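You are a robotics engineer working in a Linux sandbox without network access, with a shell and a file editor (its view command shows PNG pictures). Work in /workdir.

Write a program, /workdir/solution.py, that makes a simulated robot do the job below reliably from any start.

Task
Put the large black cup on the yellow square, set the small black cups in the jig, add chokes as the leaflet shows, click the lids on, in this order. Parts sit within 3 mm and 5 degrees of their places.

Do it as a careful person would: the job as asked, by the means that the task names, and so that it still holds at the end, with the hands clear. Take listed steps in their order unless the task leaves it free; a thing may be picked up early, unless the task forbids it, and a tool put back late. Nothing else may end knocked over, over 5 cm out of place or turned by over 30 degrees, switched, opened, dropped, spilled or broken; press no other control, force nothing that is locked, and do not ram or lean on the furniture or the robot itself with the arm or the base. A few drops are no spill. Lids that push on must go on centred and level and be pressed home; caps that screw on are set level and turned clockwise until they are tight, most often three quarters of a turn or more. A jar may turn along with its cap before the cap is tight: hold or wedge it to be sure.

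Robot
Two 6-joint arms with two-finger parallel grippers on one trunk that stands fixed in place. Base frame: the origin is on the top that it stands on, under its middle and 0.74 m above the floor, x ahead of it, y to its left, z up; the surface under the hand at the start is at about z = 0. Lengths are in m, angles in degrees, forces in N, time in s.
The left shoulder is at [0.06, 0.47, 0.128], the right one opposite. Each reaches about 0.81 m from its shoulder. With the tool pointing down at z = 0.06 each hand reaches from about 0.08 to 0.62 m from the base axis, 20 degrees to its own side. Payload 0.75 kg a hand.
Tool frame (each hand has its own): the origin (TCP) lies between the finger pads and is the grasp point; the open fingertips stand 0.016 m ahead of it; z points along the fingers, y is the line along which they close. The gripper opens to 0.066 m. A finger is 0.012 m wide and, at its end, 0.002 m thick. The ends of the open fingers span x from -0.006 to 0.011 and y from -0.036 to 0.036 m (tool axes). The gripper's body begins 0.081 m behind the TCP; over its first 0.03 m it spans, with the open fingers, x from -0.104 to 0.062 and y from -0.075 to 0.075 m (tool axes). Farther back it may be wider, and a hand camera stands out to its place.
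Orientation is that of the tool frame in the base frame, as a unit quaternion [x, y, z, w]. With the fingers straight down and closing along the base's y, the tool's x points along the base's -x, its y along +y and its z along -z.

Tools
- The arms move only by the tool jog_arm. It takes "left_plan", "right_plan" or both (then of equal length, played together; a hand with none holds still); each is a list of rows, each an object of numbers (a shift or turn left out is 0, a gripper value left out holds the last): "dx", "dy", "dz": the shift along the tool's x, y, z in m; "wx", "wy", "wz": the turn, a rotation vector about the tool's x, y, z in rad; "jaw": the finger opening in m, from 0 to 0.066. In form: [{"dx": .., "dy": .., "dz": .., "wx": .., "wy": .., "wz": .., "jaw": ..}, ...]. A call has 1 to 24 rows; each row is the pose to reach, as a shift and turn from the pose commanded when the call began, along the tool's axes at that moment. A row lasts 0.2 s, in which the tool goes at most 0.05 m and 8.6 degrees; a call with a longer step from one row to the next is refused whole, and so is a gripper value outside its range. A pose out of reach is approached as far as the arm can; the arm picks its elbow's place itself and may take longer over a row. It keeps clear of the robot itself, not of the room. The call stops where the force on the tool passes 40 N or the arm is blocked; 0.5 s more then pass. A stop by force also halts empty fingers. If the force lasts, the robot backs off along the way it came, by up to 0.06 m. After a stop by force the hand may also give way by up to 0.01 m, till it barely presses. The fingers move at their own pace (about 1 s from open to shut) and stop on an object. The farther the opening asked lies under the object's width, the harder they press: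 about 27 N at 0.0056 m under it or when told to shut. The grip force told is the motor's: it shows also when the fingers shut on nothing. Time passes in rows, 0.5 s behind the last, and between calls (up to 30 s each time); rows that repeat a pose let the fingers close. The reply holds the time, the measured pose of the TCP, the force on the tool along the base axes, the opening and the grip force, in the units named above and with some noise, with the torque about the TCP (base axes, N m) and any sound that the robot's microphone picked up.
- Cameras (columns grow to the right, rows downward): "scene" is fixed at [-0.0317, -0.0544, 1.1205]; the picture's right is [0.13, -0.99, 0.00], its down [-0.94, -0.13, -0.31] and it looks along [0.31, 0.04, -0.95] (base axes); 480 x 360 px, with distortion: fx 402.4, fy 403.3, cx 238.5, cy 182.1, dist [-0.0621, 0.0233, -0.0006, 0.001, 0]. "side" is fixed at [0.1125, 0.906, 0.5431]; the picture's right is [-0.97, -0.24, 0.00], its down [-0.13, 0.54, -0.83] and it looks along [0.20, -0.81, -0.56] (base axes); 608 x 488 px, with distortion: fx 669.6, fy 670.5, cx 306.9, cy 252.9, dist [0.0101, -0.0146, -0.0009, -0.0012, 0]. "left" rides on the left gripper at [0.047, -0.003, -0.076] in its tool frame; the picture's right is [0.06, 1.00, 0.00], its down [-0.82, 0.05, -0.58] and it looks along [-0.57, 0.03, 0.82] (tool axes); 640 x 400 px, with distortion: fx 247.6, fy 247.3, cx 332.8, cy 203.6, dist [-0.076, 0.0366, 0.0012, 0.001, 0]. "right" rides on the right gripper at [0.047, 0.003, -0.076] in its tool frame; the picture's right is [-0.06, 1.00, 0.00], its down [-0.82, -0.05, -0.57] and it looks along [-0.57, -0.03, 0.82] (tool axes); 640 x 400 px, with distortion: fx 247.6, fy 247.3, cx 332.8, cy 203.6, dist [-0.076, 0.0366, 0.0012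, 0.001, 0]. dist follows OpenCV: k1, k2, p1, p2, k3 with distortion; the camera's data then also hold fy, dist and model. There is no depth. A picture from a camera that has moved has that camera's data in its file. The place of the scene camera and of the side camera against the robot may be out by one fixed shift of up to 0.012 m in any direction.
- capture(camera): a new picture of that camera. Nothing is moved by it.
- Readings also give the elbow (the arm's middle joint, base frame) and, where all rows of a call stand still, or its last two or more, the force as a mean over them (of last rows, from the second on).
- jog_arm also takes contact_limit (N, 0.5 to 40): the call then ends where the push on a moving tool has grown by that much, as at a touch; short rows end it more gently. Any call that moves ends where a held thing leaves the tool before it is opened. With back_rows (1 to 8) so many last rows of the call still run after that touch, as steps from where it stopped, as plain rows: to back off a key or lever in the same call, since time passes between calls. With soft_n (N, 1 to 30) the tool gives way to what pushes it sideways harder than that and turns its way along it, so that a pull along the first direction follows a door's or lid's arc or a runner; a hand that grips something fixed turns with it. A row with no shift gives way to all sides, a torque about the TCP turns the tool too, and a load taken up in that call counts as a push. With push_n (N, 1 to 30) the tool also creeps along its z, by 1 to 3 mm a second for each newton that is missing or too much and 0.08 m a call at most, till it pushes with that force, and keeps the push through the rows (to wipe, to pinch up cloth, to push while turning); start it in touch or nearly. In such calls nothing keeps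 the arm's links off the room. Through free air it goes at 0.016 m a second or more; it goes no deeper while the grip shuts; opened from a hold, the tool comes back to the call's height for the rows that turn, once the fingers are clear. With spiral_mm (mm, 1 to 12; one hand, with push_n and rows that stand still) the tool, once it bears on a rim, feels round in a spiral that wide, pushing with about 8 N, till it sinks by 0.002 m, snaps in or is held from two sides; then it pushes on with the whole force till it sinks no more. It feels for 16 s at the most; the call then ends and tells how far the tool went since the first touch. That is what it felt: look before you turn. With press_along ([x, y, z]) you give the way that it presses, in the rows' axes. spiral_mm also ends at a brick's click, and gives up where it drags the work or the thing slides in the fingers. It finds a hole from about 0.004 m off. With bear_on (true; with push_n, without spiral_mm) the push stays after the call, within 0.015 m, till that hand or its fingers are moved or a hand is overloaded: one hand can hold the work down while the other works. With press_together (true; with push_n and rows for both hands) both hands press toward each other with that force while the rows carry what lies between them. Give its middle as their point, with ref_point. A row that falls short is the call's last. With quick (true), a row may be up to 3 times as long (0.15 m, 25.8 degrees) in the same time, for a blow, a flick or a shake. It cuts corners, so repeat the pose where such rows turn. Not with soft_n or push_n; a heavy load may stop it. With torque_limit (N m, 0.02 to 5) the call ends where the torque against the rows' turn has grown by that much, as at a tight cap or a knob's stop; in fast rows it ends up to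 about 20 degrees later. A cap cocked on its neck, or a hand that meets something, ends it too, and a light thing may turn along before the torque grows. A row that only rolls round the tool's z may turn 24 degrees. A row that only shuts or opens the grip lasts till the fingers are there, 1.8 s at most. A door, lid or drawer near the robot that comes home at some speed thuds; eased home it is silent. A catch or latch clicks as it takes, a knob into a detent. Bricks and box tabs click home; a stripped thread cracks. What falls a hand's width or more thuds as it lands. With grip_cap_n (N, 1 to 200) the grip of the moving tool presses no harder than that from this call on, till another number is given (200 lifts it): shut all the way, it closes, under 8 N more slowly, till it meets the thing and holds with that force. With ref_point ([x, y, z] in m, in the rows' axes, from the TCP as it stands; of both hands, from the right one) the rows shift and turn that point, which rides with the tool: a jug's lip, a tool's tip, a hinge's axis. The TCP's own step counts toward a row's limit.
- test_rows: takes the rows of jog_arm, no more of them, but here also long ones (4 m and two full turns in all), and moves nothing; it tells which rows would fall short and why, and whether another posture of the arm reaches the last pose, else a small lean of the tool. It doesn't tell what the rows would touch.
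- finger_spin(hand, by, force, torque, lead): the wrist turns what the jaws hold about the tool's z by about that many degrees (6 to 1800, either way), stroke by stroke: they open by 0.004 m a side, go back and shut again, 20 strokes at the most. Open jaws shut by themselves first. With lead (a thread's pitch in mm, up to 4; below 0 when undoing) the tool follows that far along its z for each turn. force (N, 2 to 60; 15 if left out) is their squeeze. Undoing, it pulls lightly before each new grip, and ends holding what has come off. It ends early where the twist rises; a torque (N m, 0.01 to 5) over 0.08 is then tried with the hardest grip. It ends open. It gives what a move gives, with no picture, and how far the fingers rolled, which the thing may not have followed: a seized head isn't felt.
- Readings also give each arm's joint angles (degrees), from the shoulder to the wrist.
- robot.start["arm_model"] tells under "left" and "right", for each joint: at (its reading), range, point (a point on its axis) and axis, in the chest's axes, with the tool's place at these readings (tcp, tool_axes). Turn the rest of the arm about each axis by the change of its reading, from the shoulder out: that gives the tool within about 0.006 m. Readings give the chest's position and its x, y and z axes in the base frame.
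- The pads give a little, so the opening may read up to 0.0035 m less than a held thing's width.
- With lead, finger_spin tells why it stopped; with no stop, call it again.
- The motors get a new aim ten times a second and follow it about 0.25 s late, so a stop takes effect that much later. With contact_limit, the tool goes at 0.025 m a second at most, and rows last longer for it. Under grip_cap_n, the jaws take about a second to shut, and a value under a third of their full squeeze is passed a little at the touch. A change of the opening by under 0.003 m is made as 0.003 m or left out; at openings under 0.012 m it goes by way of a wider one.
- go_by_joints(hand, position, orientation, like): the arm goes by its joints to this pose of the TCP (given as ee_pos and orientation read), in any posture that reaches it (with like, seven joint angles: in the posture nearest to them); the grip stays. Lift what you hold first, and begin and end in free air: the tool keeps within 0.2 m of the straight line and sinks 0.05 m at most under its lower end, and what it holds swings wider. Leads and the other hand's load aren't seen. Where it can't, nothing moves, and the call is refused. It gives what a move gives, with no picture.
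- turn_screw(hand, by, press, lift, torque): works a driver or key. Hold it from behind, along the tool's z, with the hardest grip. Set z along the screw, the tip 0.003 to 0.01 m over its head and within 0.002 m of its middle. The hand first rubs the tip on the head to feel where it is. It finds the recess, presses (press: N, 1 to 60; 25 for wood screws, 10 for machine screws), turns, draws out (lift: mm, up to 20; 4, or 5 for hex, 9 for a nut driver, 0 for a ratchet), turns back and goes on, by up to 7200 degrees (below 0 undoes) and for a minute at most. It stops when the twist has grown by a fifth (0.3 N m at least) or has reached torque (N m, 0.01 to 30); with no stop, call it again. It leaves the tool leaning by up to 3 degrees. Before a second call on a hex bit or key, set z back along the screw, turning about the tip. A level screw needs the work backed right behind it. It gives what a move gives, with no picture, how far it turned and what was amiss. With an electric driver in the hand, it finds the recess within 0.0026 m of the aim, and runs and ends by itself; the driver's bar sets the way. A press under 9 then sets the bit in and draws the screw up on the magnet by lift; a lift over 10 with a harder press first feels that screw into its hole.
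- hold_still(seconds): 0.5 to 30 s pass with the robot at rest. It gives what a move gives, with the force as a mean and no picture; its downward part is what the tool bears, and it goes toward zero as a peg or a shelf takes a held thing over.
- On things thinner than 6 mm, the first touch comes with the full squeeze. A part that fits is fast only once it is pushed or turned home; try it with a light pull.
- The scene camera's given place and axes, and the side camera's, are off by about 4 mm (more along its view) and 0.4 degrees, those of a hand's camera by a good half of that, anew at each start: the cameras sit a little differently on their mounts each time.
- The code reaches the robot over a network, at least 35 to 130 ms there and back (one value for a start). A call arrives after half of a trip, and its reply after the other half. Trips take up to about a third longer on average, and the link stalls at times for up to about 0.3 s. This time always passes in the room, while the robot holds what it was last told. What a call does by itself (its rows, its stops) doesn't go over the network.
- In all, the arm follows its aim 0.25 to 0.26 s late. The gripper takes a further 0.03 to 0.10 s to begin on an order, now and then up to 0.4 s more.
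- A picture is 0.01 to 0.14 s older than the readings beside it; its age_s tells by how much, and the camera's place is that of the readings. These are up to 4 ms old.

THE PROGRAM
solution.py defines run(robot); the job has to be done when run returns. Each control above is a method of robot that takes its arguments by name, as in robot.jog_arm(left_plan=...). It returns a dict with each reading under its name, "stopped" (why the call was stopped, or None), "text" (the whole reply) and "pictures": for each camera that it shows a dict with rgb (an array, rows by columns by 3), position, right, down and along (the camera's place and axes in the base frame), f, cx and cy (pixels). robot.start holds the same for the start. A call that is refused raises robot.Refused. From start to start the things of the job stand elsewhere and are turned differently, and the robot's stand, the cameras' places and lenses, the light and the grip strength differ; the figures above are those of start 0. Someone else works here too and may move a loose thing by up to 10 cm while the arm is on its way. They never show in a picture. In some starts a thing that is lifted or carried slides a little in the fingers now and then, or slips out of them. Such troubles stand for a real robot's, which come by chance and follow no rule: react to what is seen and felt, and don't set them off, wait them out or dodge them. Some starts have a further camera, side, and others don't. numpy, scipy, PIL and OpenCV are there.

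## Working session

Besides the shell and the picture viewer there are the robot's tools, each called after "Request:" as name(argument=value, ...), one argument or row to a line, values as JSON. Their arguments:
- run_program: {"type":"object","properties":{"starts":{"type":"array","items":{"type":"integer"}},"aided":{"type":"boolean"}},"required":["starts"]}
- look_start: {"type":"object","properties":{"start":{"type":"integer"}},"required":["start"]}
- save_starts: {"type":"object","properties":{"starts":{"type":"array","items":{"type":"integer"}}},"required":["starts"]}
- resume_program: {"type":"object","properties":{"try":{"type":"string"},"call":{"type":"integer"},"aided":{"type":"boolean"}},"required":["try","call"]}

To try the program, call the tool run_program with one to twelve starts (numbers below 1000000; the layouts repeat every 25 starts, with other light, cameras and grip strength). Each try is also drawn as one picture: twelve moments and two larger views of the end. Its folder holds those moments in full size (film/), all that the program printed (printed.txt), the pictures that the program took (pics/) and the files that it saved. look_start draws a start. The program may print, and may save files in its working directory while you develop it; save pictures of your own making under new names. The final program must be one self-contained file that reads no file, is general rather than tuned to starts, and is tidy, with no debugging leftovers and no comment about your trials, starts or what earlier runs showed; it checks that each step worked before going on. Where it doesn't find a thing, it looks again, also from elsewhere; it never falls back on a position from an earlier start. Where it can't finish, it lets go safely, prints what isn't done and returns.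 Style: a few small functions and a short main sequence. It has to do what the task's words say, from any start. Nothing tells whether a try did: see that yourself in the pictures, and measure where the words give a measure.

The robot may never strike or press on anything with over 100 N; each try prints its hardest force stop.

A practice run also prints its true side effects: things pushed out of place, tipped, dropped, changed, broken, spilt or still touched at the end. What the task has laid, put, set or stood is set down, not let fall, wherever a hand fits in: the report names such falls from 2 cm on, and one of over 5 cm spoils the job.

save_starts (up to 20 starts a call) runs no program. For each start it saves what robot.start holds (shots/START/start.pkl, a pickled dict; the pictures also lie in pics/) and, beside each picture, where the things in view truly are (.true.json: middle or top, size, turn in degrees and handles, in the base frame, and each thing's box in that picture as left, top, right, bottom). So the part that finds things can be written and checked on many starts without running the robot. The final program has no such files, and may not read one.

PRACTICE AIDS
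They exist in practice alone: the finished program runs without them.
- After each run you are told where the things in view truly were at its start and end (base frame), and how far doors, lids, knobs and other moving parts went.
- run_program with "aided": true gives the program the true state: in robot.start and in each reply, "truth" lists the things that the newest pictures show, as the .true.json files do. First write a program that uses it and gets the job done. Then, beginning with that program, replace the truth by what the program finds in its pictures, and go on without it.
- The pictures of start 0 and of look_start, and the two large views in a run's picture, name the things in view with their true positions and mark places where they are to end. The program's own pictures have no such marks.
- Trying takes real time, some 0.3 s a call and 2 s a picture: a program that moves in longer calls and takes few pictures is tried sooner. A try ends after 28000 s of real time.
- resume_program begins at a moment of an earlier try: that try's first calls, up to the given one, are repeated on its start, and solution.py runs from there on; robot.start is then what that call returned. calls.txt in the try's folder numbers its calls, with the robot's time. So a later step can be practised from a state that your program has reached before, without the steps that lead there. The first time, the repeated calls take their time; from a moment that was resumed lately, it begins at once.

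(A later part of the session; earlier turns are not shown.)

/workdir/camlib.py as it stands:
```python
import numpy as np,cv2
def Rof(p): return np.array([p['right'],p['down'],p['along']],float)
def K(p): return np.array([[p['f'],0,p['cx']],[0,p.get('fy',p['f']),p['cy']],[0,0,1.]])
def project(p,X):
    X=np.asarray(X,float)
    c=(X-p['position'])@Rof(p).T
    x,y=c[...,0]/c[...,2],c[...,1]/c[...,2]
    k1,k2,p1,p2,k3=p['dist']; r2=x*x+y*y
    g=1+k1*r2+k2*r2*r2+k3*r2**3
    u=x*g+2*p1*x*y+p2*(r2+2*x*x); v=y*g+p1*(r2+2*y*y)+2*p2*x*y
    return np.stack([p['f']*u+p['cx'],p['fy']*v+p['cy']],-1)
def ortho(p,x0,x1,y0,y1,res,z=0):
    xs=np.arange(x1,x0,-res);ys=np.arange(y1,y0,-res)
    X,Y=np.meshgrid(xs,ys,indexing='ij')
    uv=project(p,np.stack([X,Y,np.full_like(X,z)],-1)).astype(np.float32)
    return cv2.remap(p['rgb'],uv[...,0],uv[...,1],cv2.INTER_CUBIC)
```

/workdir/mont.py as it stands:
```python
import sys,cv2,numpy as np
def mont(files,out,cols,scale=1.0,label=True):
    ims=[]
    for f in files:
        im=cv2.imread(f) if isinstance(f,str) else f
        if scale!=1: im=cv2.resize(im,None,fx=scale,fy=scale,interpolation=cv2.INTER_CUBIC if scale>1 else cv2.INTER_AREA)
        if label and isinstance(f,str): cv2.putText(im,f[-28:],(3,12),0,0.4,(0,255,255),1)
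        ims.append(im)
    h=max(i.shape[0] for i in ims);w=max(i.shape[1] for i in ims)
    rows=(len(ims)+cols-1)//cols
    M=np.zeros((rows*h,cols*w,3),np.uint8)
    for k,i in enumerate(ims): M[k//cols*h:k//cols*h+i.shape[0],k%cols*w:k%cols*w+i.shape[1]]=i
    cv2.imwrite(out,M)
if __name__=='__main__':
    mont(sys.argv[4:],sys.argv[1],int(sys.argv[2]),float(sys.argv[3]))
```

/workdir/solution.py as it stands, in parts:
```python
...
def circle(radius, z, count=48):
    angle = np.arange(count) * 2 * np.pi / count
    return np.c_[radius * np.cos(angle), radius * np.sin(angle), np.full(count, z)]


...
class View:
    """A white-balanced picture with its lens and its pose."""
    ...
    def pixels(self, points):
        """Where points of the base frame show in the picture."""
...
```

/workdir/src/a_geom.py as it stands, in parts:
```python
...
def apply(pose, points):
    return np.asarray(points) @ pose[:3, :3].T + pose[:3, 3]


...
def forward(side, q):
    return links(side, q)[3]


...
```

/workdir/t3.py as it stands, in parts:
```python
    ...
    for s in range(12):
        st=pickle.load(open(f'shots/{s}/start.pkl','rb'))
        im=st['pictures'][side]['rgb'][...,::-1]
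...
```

View /workdir/v/a.png

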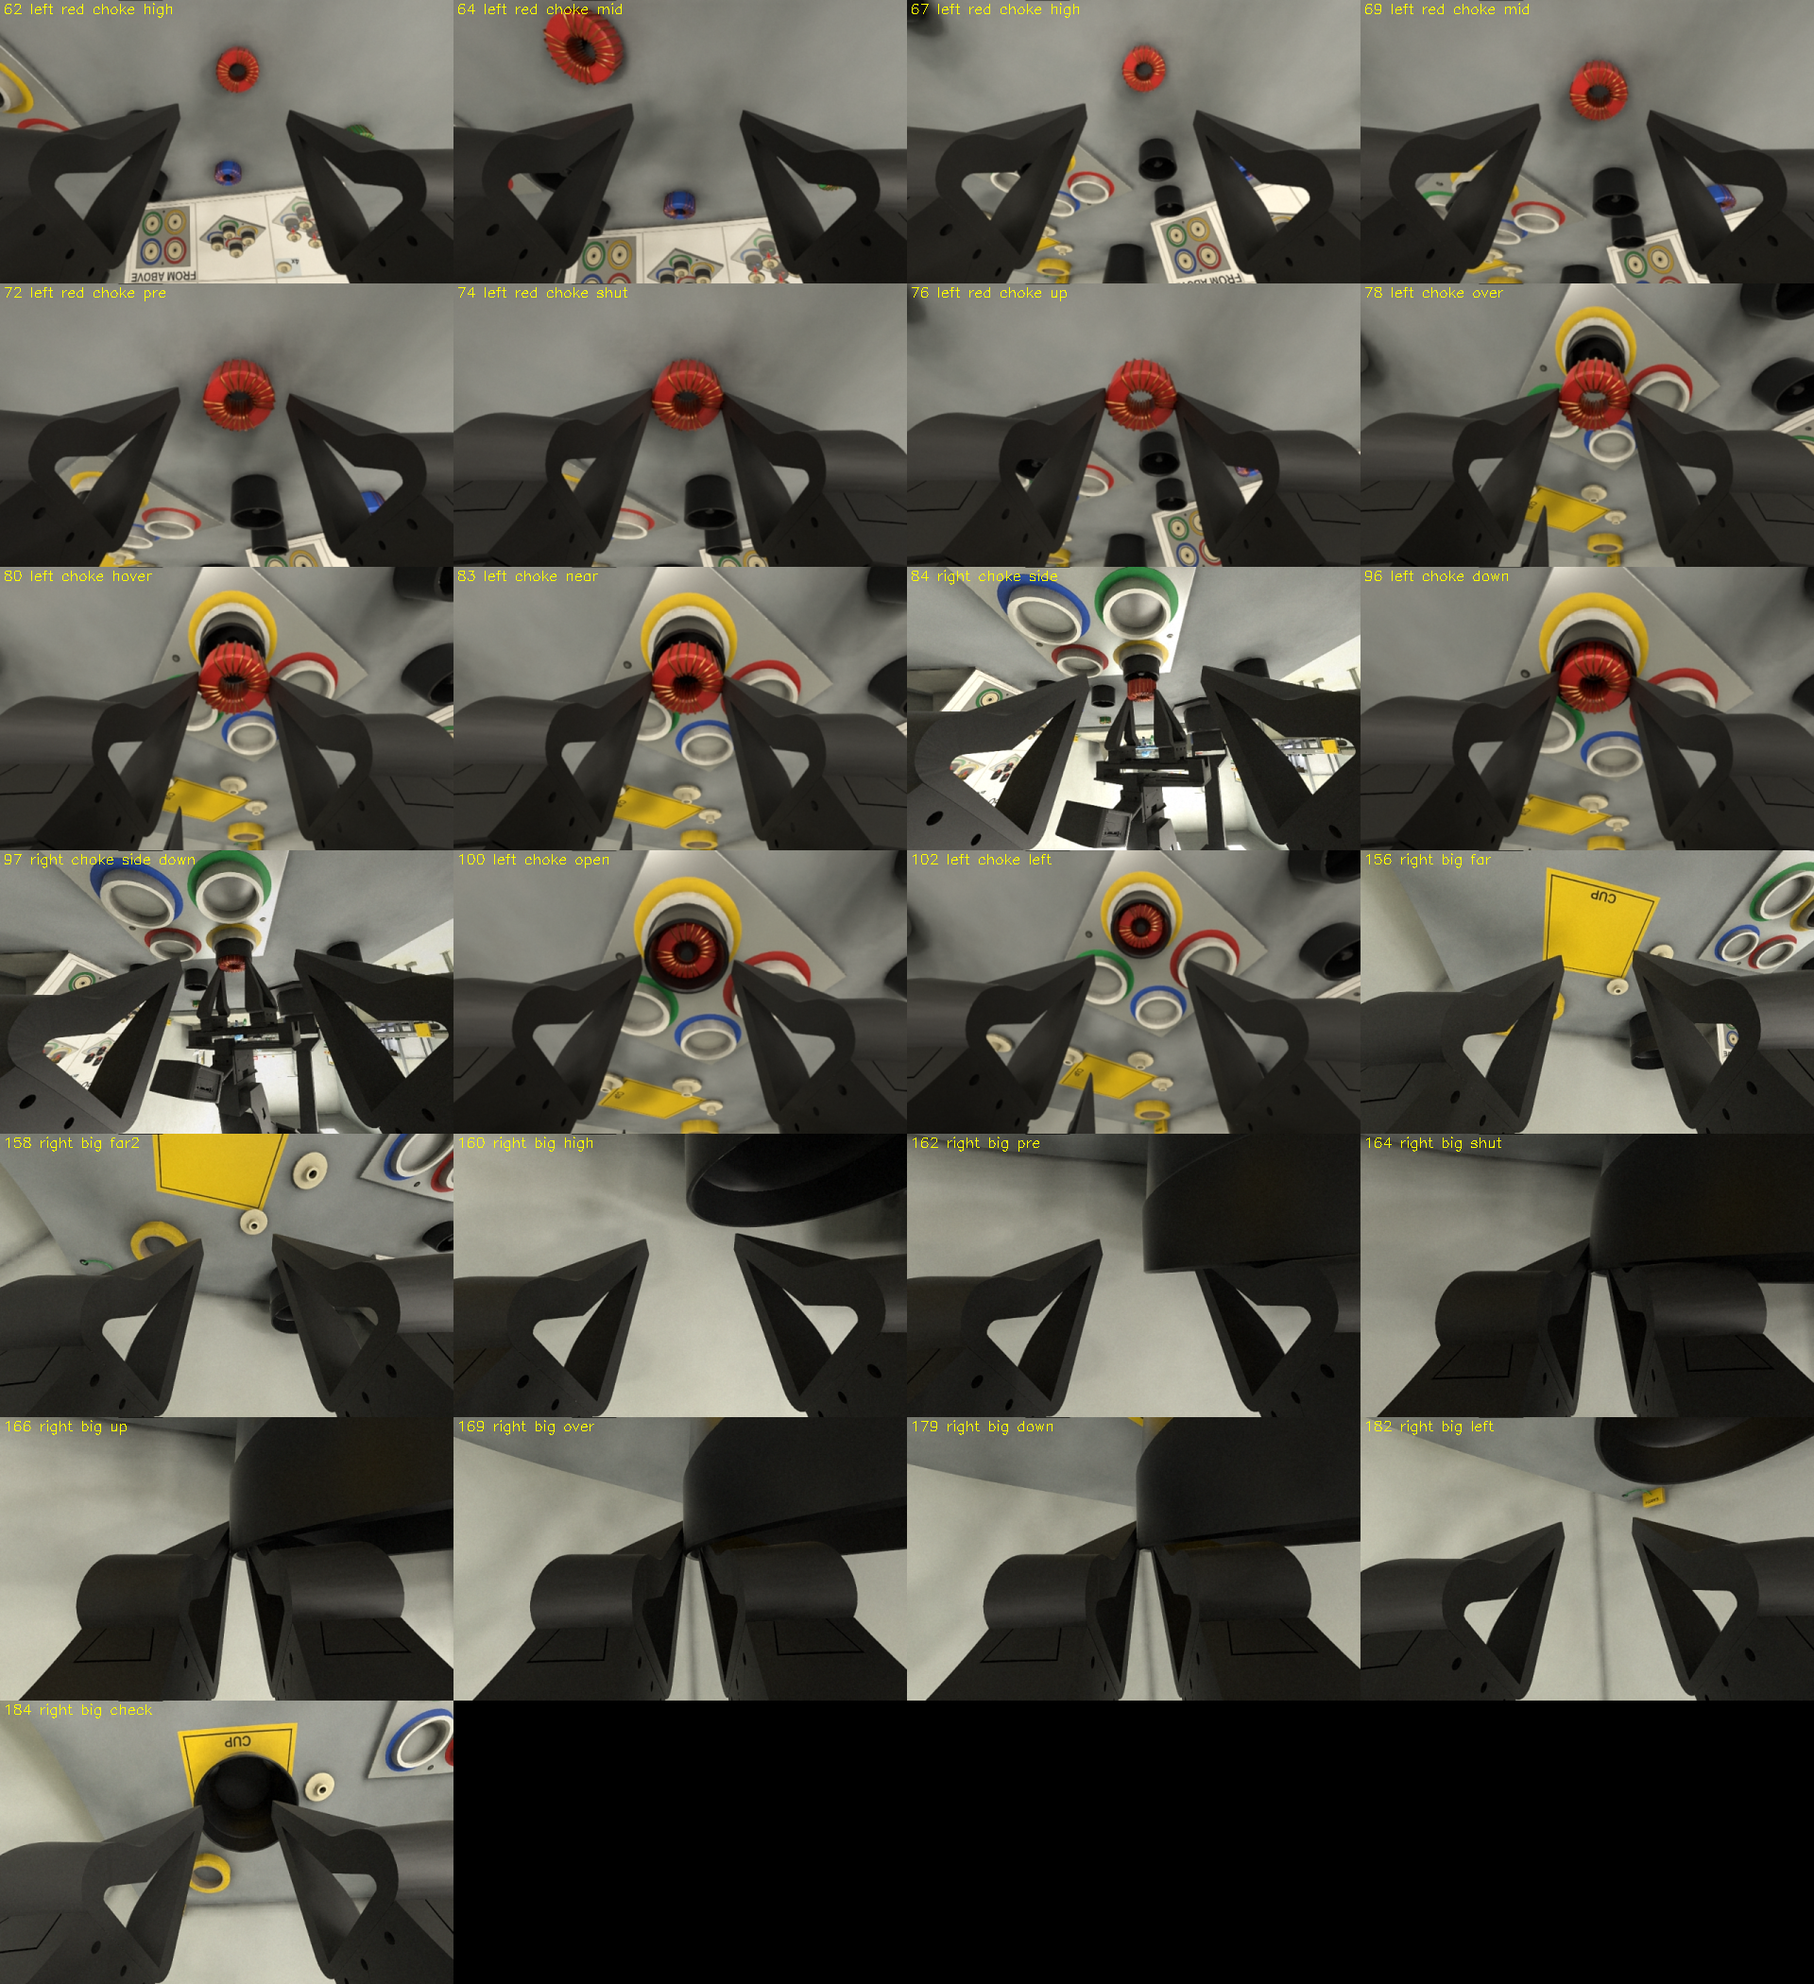

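```bash
cd /workdir; cat > dev.py <<'E'
"""offline helpers"""
import sys,pickle,cv2,numpy as np,importlib
import solution as S
from mont import mont
np.set_printoptions(precision=4, suppress=True, linewidth=170)
def load(run): return pickle.load(open(f'runs/{run}/log.pkl','rb'))
def view(e):
    v=S.View(dict(e['pic'],rgb=cv2.imdecode(np.frombuffer(e['png'],np.uint8),1)));v.pose=e['pose'].copy();return v
def tagged(L,t): return [e for e in L if e.get('tag')==t]
def draw(v,groups,centre=None,half=80,scale=5,gain=1.0):
    im=np.clip(v.picture['rgb'][...,::-1].astype(float)*gain,0,255).astype(np.uint8)
    if centre is None: x0=y0=0;out=cv2.resize(im,None,fx=scale,fy=scale,interpolation=cv2.INTER_CUBIC)
    else:
        x0,y0=int(centre[0]-half),int(centre[1]-half)
        out=cv2.warpAffine(im,np.array([[scale,0,-x0*scale+(scale-1)/2],[0,scale,-y0*scale+(scale-1)/2]],float),(int(2*half*scale),)*2,flags=cv2.INTER_CUBIC)
    for px,col in groups:
        for p in np.reshape(px,(-1,2)):
            if np.isfinite(p).all(): cv2.circle(out,(int(round((p[0]-x0+.5)*scale-.5)),int(round((p[1]-y0+.5)*scale-.5))),1,col,-1)
    return out
E
python - <<'E'
from dev import *
L=load('008_start3');ims=[]
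def rings(v,p,R): return [(v.pixels(np.array(p)+S.circle(r,z,40)),(0,255,255)) for r,z in R]
lid=[(.026,.006),(.026,.009),(.009,.023),(.0057,.023),(.009,.009)]
for t in ('cream lid mid','cream lid pre'):
    v=view(tagged(L,t)[0]);p=(.2812,-.1515,0);ims.append(draw(v,rings(v,p,lid),v.pixels(np.array(p)+[0,0,.01])))
for t in ('red choke pre',):
    v=view(tagged(L,t)[0]);p=(.2295,.3335,0);ims.append(draw(v,rings(v,p,[(.0215,0.001),(.0215,.021),(.008,.022)]),v.pixels(np.array(p)+[0,0,.01])))
for t in ('small black cup pre',):
    v=view(tagged(L,t)[0]);p=(.225,.273,0);ims.append(draw(v,rings(v,p,[(.026,0),(.026,.036),(.0235,.036),(.003,.028)]),v.pixels(np.array(p)+[0,0,.02]),gain=2))
big=[(.065,.125),(.062,.125),(.065,.10),(.05,0)]
v=view(tagged(L,'big far')[0]);p=(.636,-.009,0);ims.append(draw(v,rings(v,p,big),v.pixels(np.array(p)+[0,0,.06]),gain=2))
v=view(tagged(L,'big high')[0]);p=(.636,-.009,0);ims.append(draw(v,rings(v,p,big),(480,100),200,2,gain=2))
mont(ims,'v/a.png',3,0.8)
E
```

```text
(no output)
```

View /workdir/v/a.png

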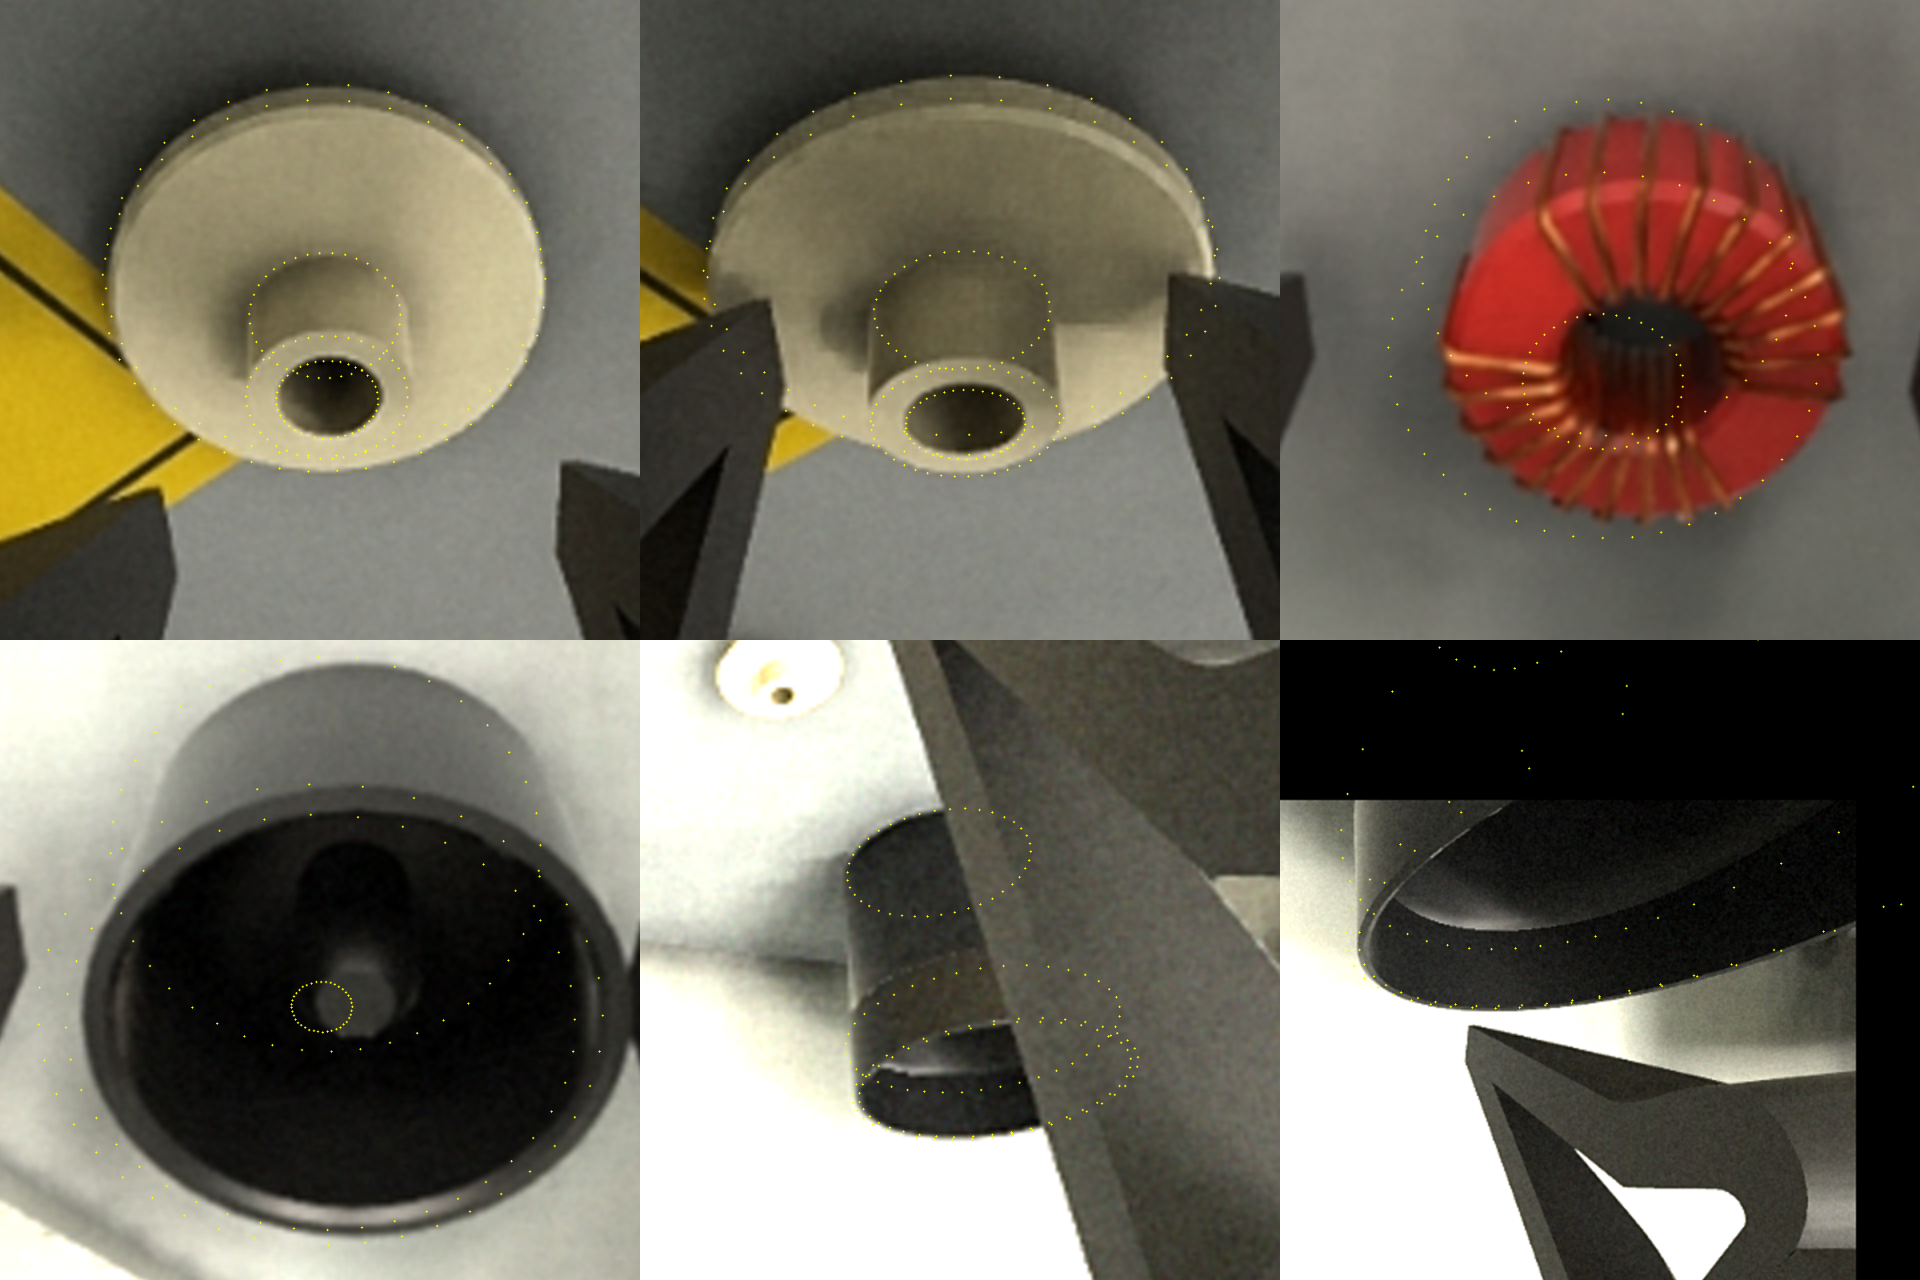

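```bash
cd /workdir; grep rms runs/008_start3/printed.txt; python - <<'E'
from dev import *
import camlib
ims=[]
for s in (1,3,6,9,12,20,23,27,31,36):
    st=pickle.load(open(f'shots/{s}/start.pkl','rb'))
    o=camlib.ortho(st['pictures']['scene'],-0.2,0.9,-0.95,0.95,0.0025)[...,::-1].copy()
    cv2.putText(o,str(s),(3,15),0,0.6,(0,255,255),1);ims.append(o)
mont(ims[:9],'v/a.png',3,0.85)
E
```

```text
rms 0.2657320338146537 jig [298.5 102.1   6. ] 0.01 0.20722579956054688
```

View /workdir/v/a.png

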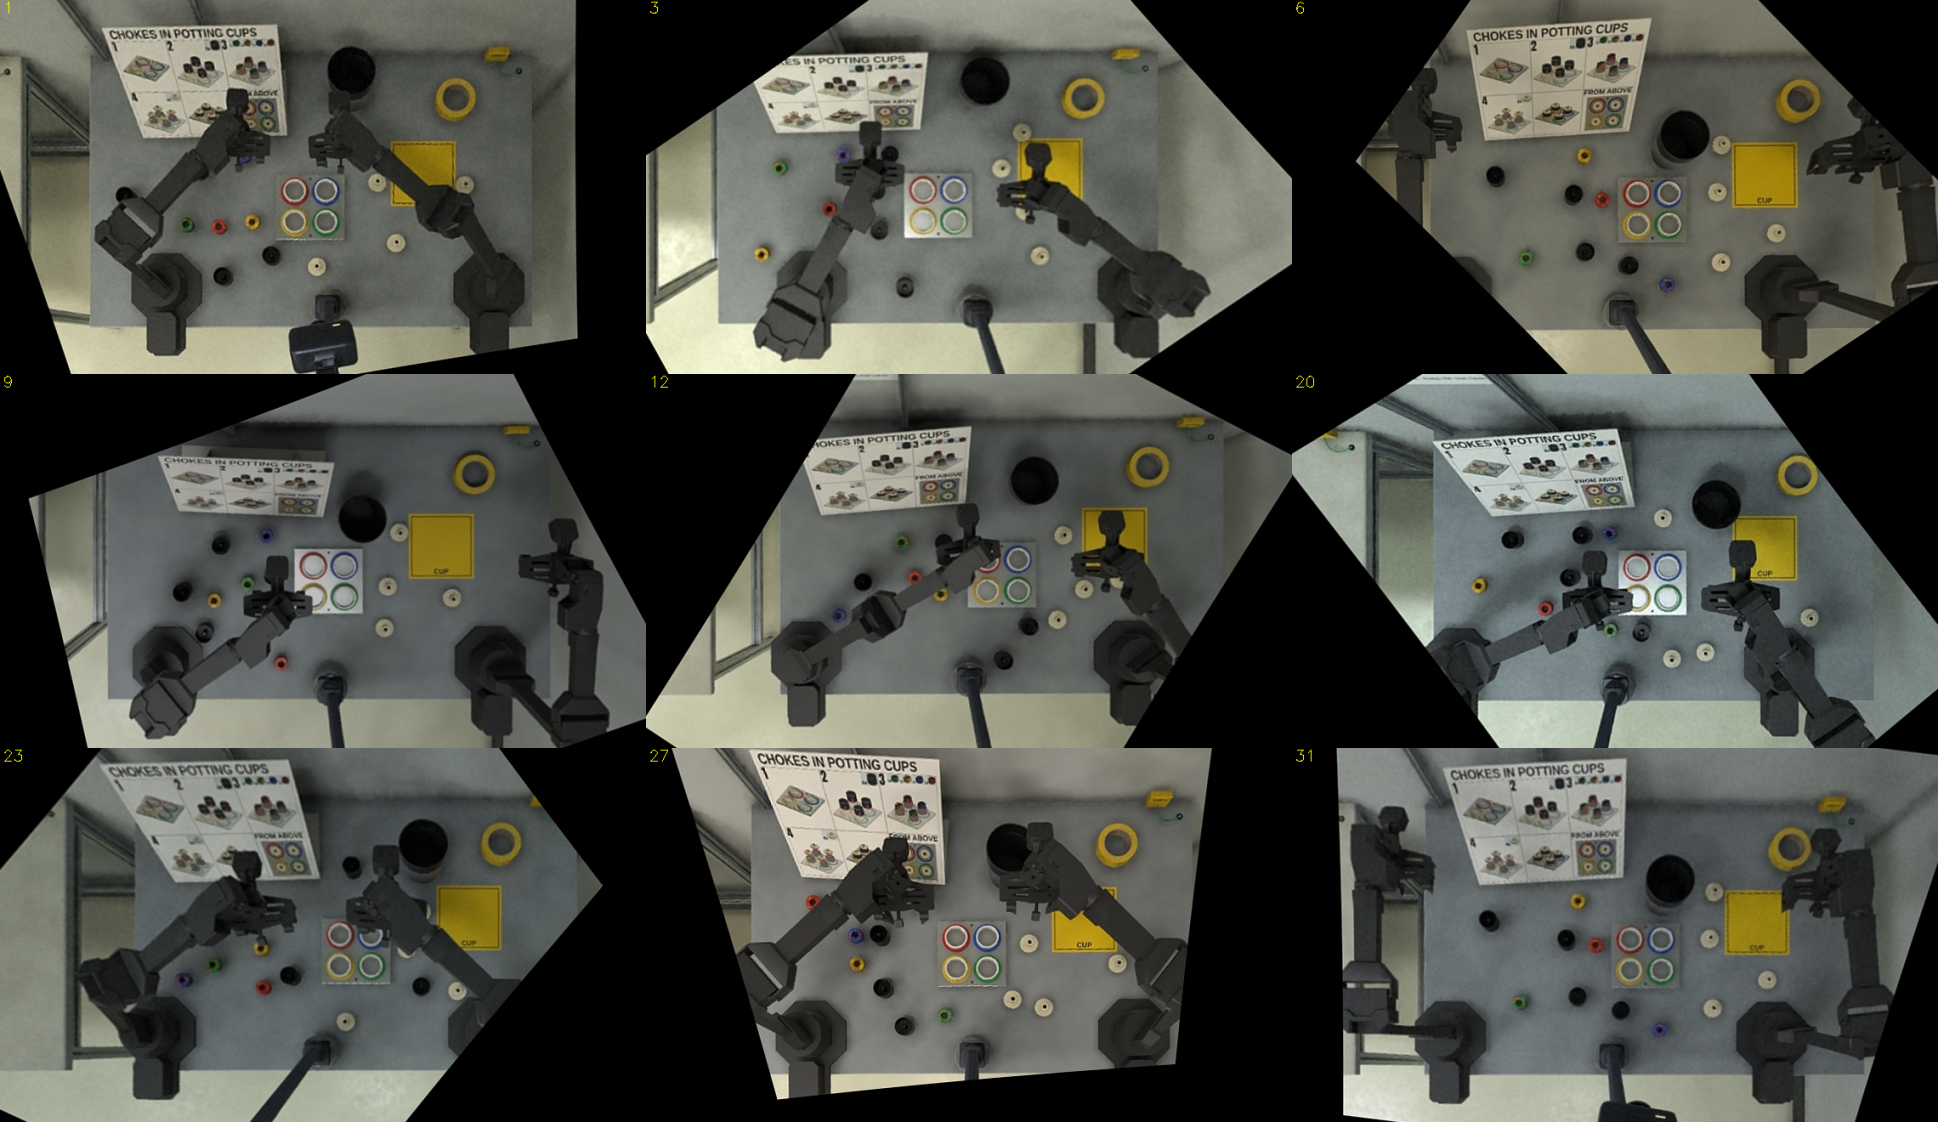

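```bash
cd /workdir; python - <<'E'
from dev import *
L=load('008_start3')
e=tagged(L,'cream lid high')[0];v=view(e);T=S.forward('right',e['reading']+e['offset'])
print(e['reply']['right_width'])
ims=[]
def finger(w,s): return np.array([(0.011,0,.016),(-0.001,0,.016),(0.011,.002,.016),(-0.02,0,-.055),(0.017,0.026,-.03),(0.017,0.06,-.04),(-0.02,0.06,-.06)])*(1,s,1)+(0,s*w/2,0)
for tg in ('cream lid high','cream lid up','red choke high'):
    e=tagged(L,tg)[0];v=view(e);T=S.forward(e['side'],e['reading']+e['offset']);w=e['reply'][e['side']+'_width']
    o=draw(v,[],scale=1.5,gain=1.6)
    for s in(1,-1):
        px=v.pixels(S.apply(T,finger(w,s)))*1.5
        cv2.polylines(o,[cv2.convexHull(px.astype(np.int32))],True,(0,255,255))
    ims.append(o)
v=view(tagged(L,'big left')[0]);o=draw(v,[],scale=1.5)
for y in (-.6,-.7,-.8,-.9):
    px=v.pixels(np.array([[.78,y,z] for z in np.linspace(0,.4,20)]))*1.5;cv2.polylines(o,[px.astype(np.int32)],False,(0,0,255))
ims.append(o)
for s in (3,9):
  st=pickle.load(open(f'shots/{s}/start.pkl','rb'));v=S.View(st['pictures']['side']);o=draw(v,[(v.pixels(S.circle(r,z)),(0,255,255)) for r,z in((.05,0),(.05,.05),(.05,.1),(.05,.15))]+[(v.pixels(S.circle(r,z)+(.06,y,0)),(0,0,255)) for y in(.47,-.47) for r,z in((.1,0.02),(.06,.08),(.06,.16))],scale=1.23,gain=1.3);ims.append(o)
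mont(ims,'v/a.png',2)
E
```

```text
0.0402
```

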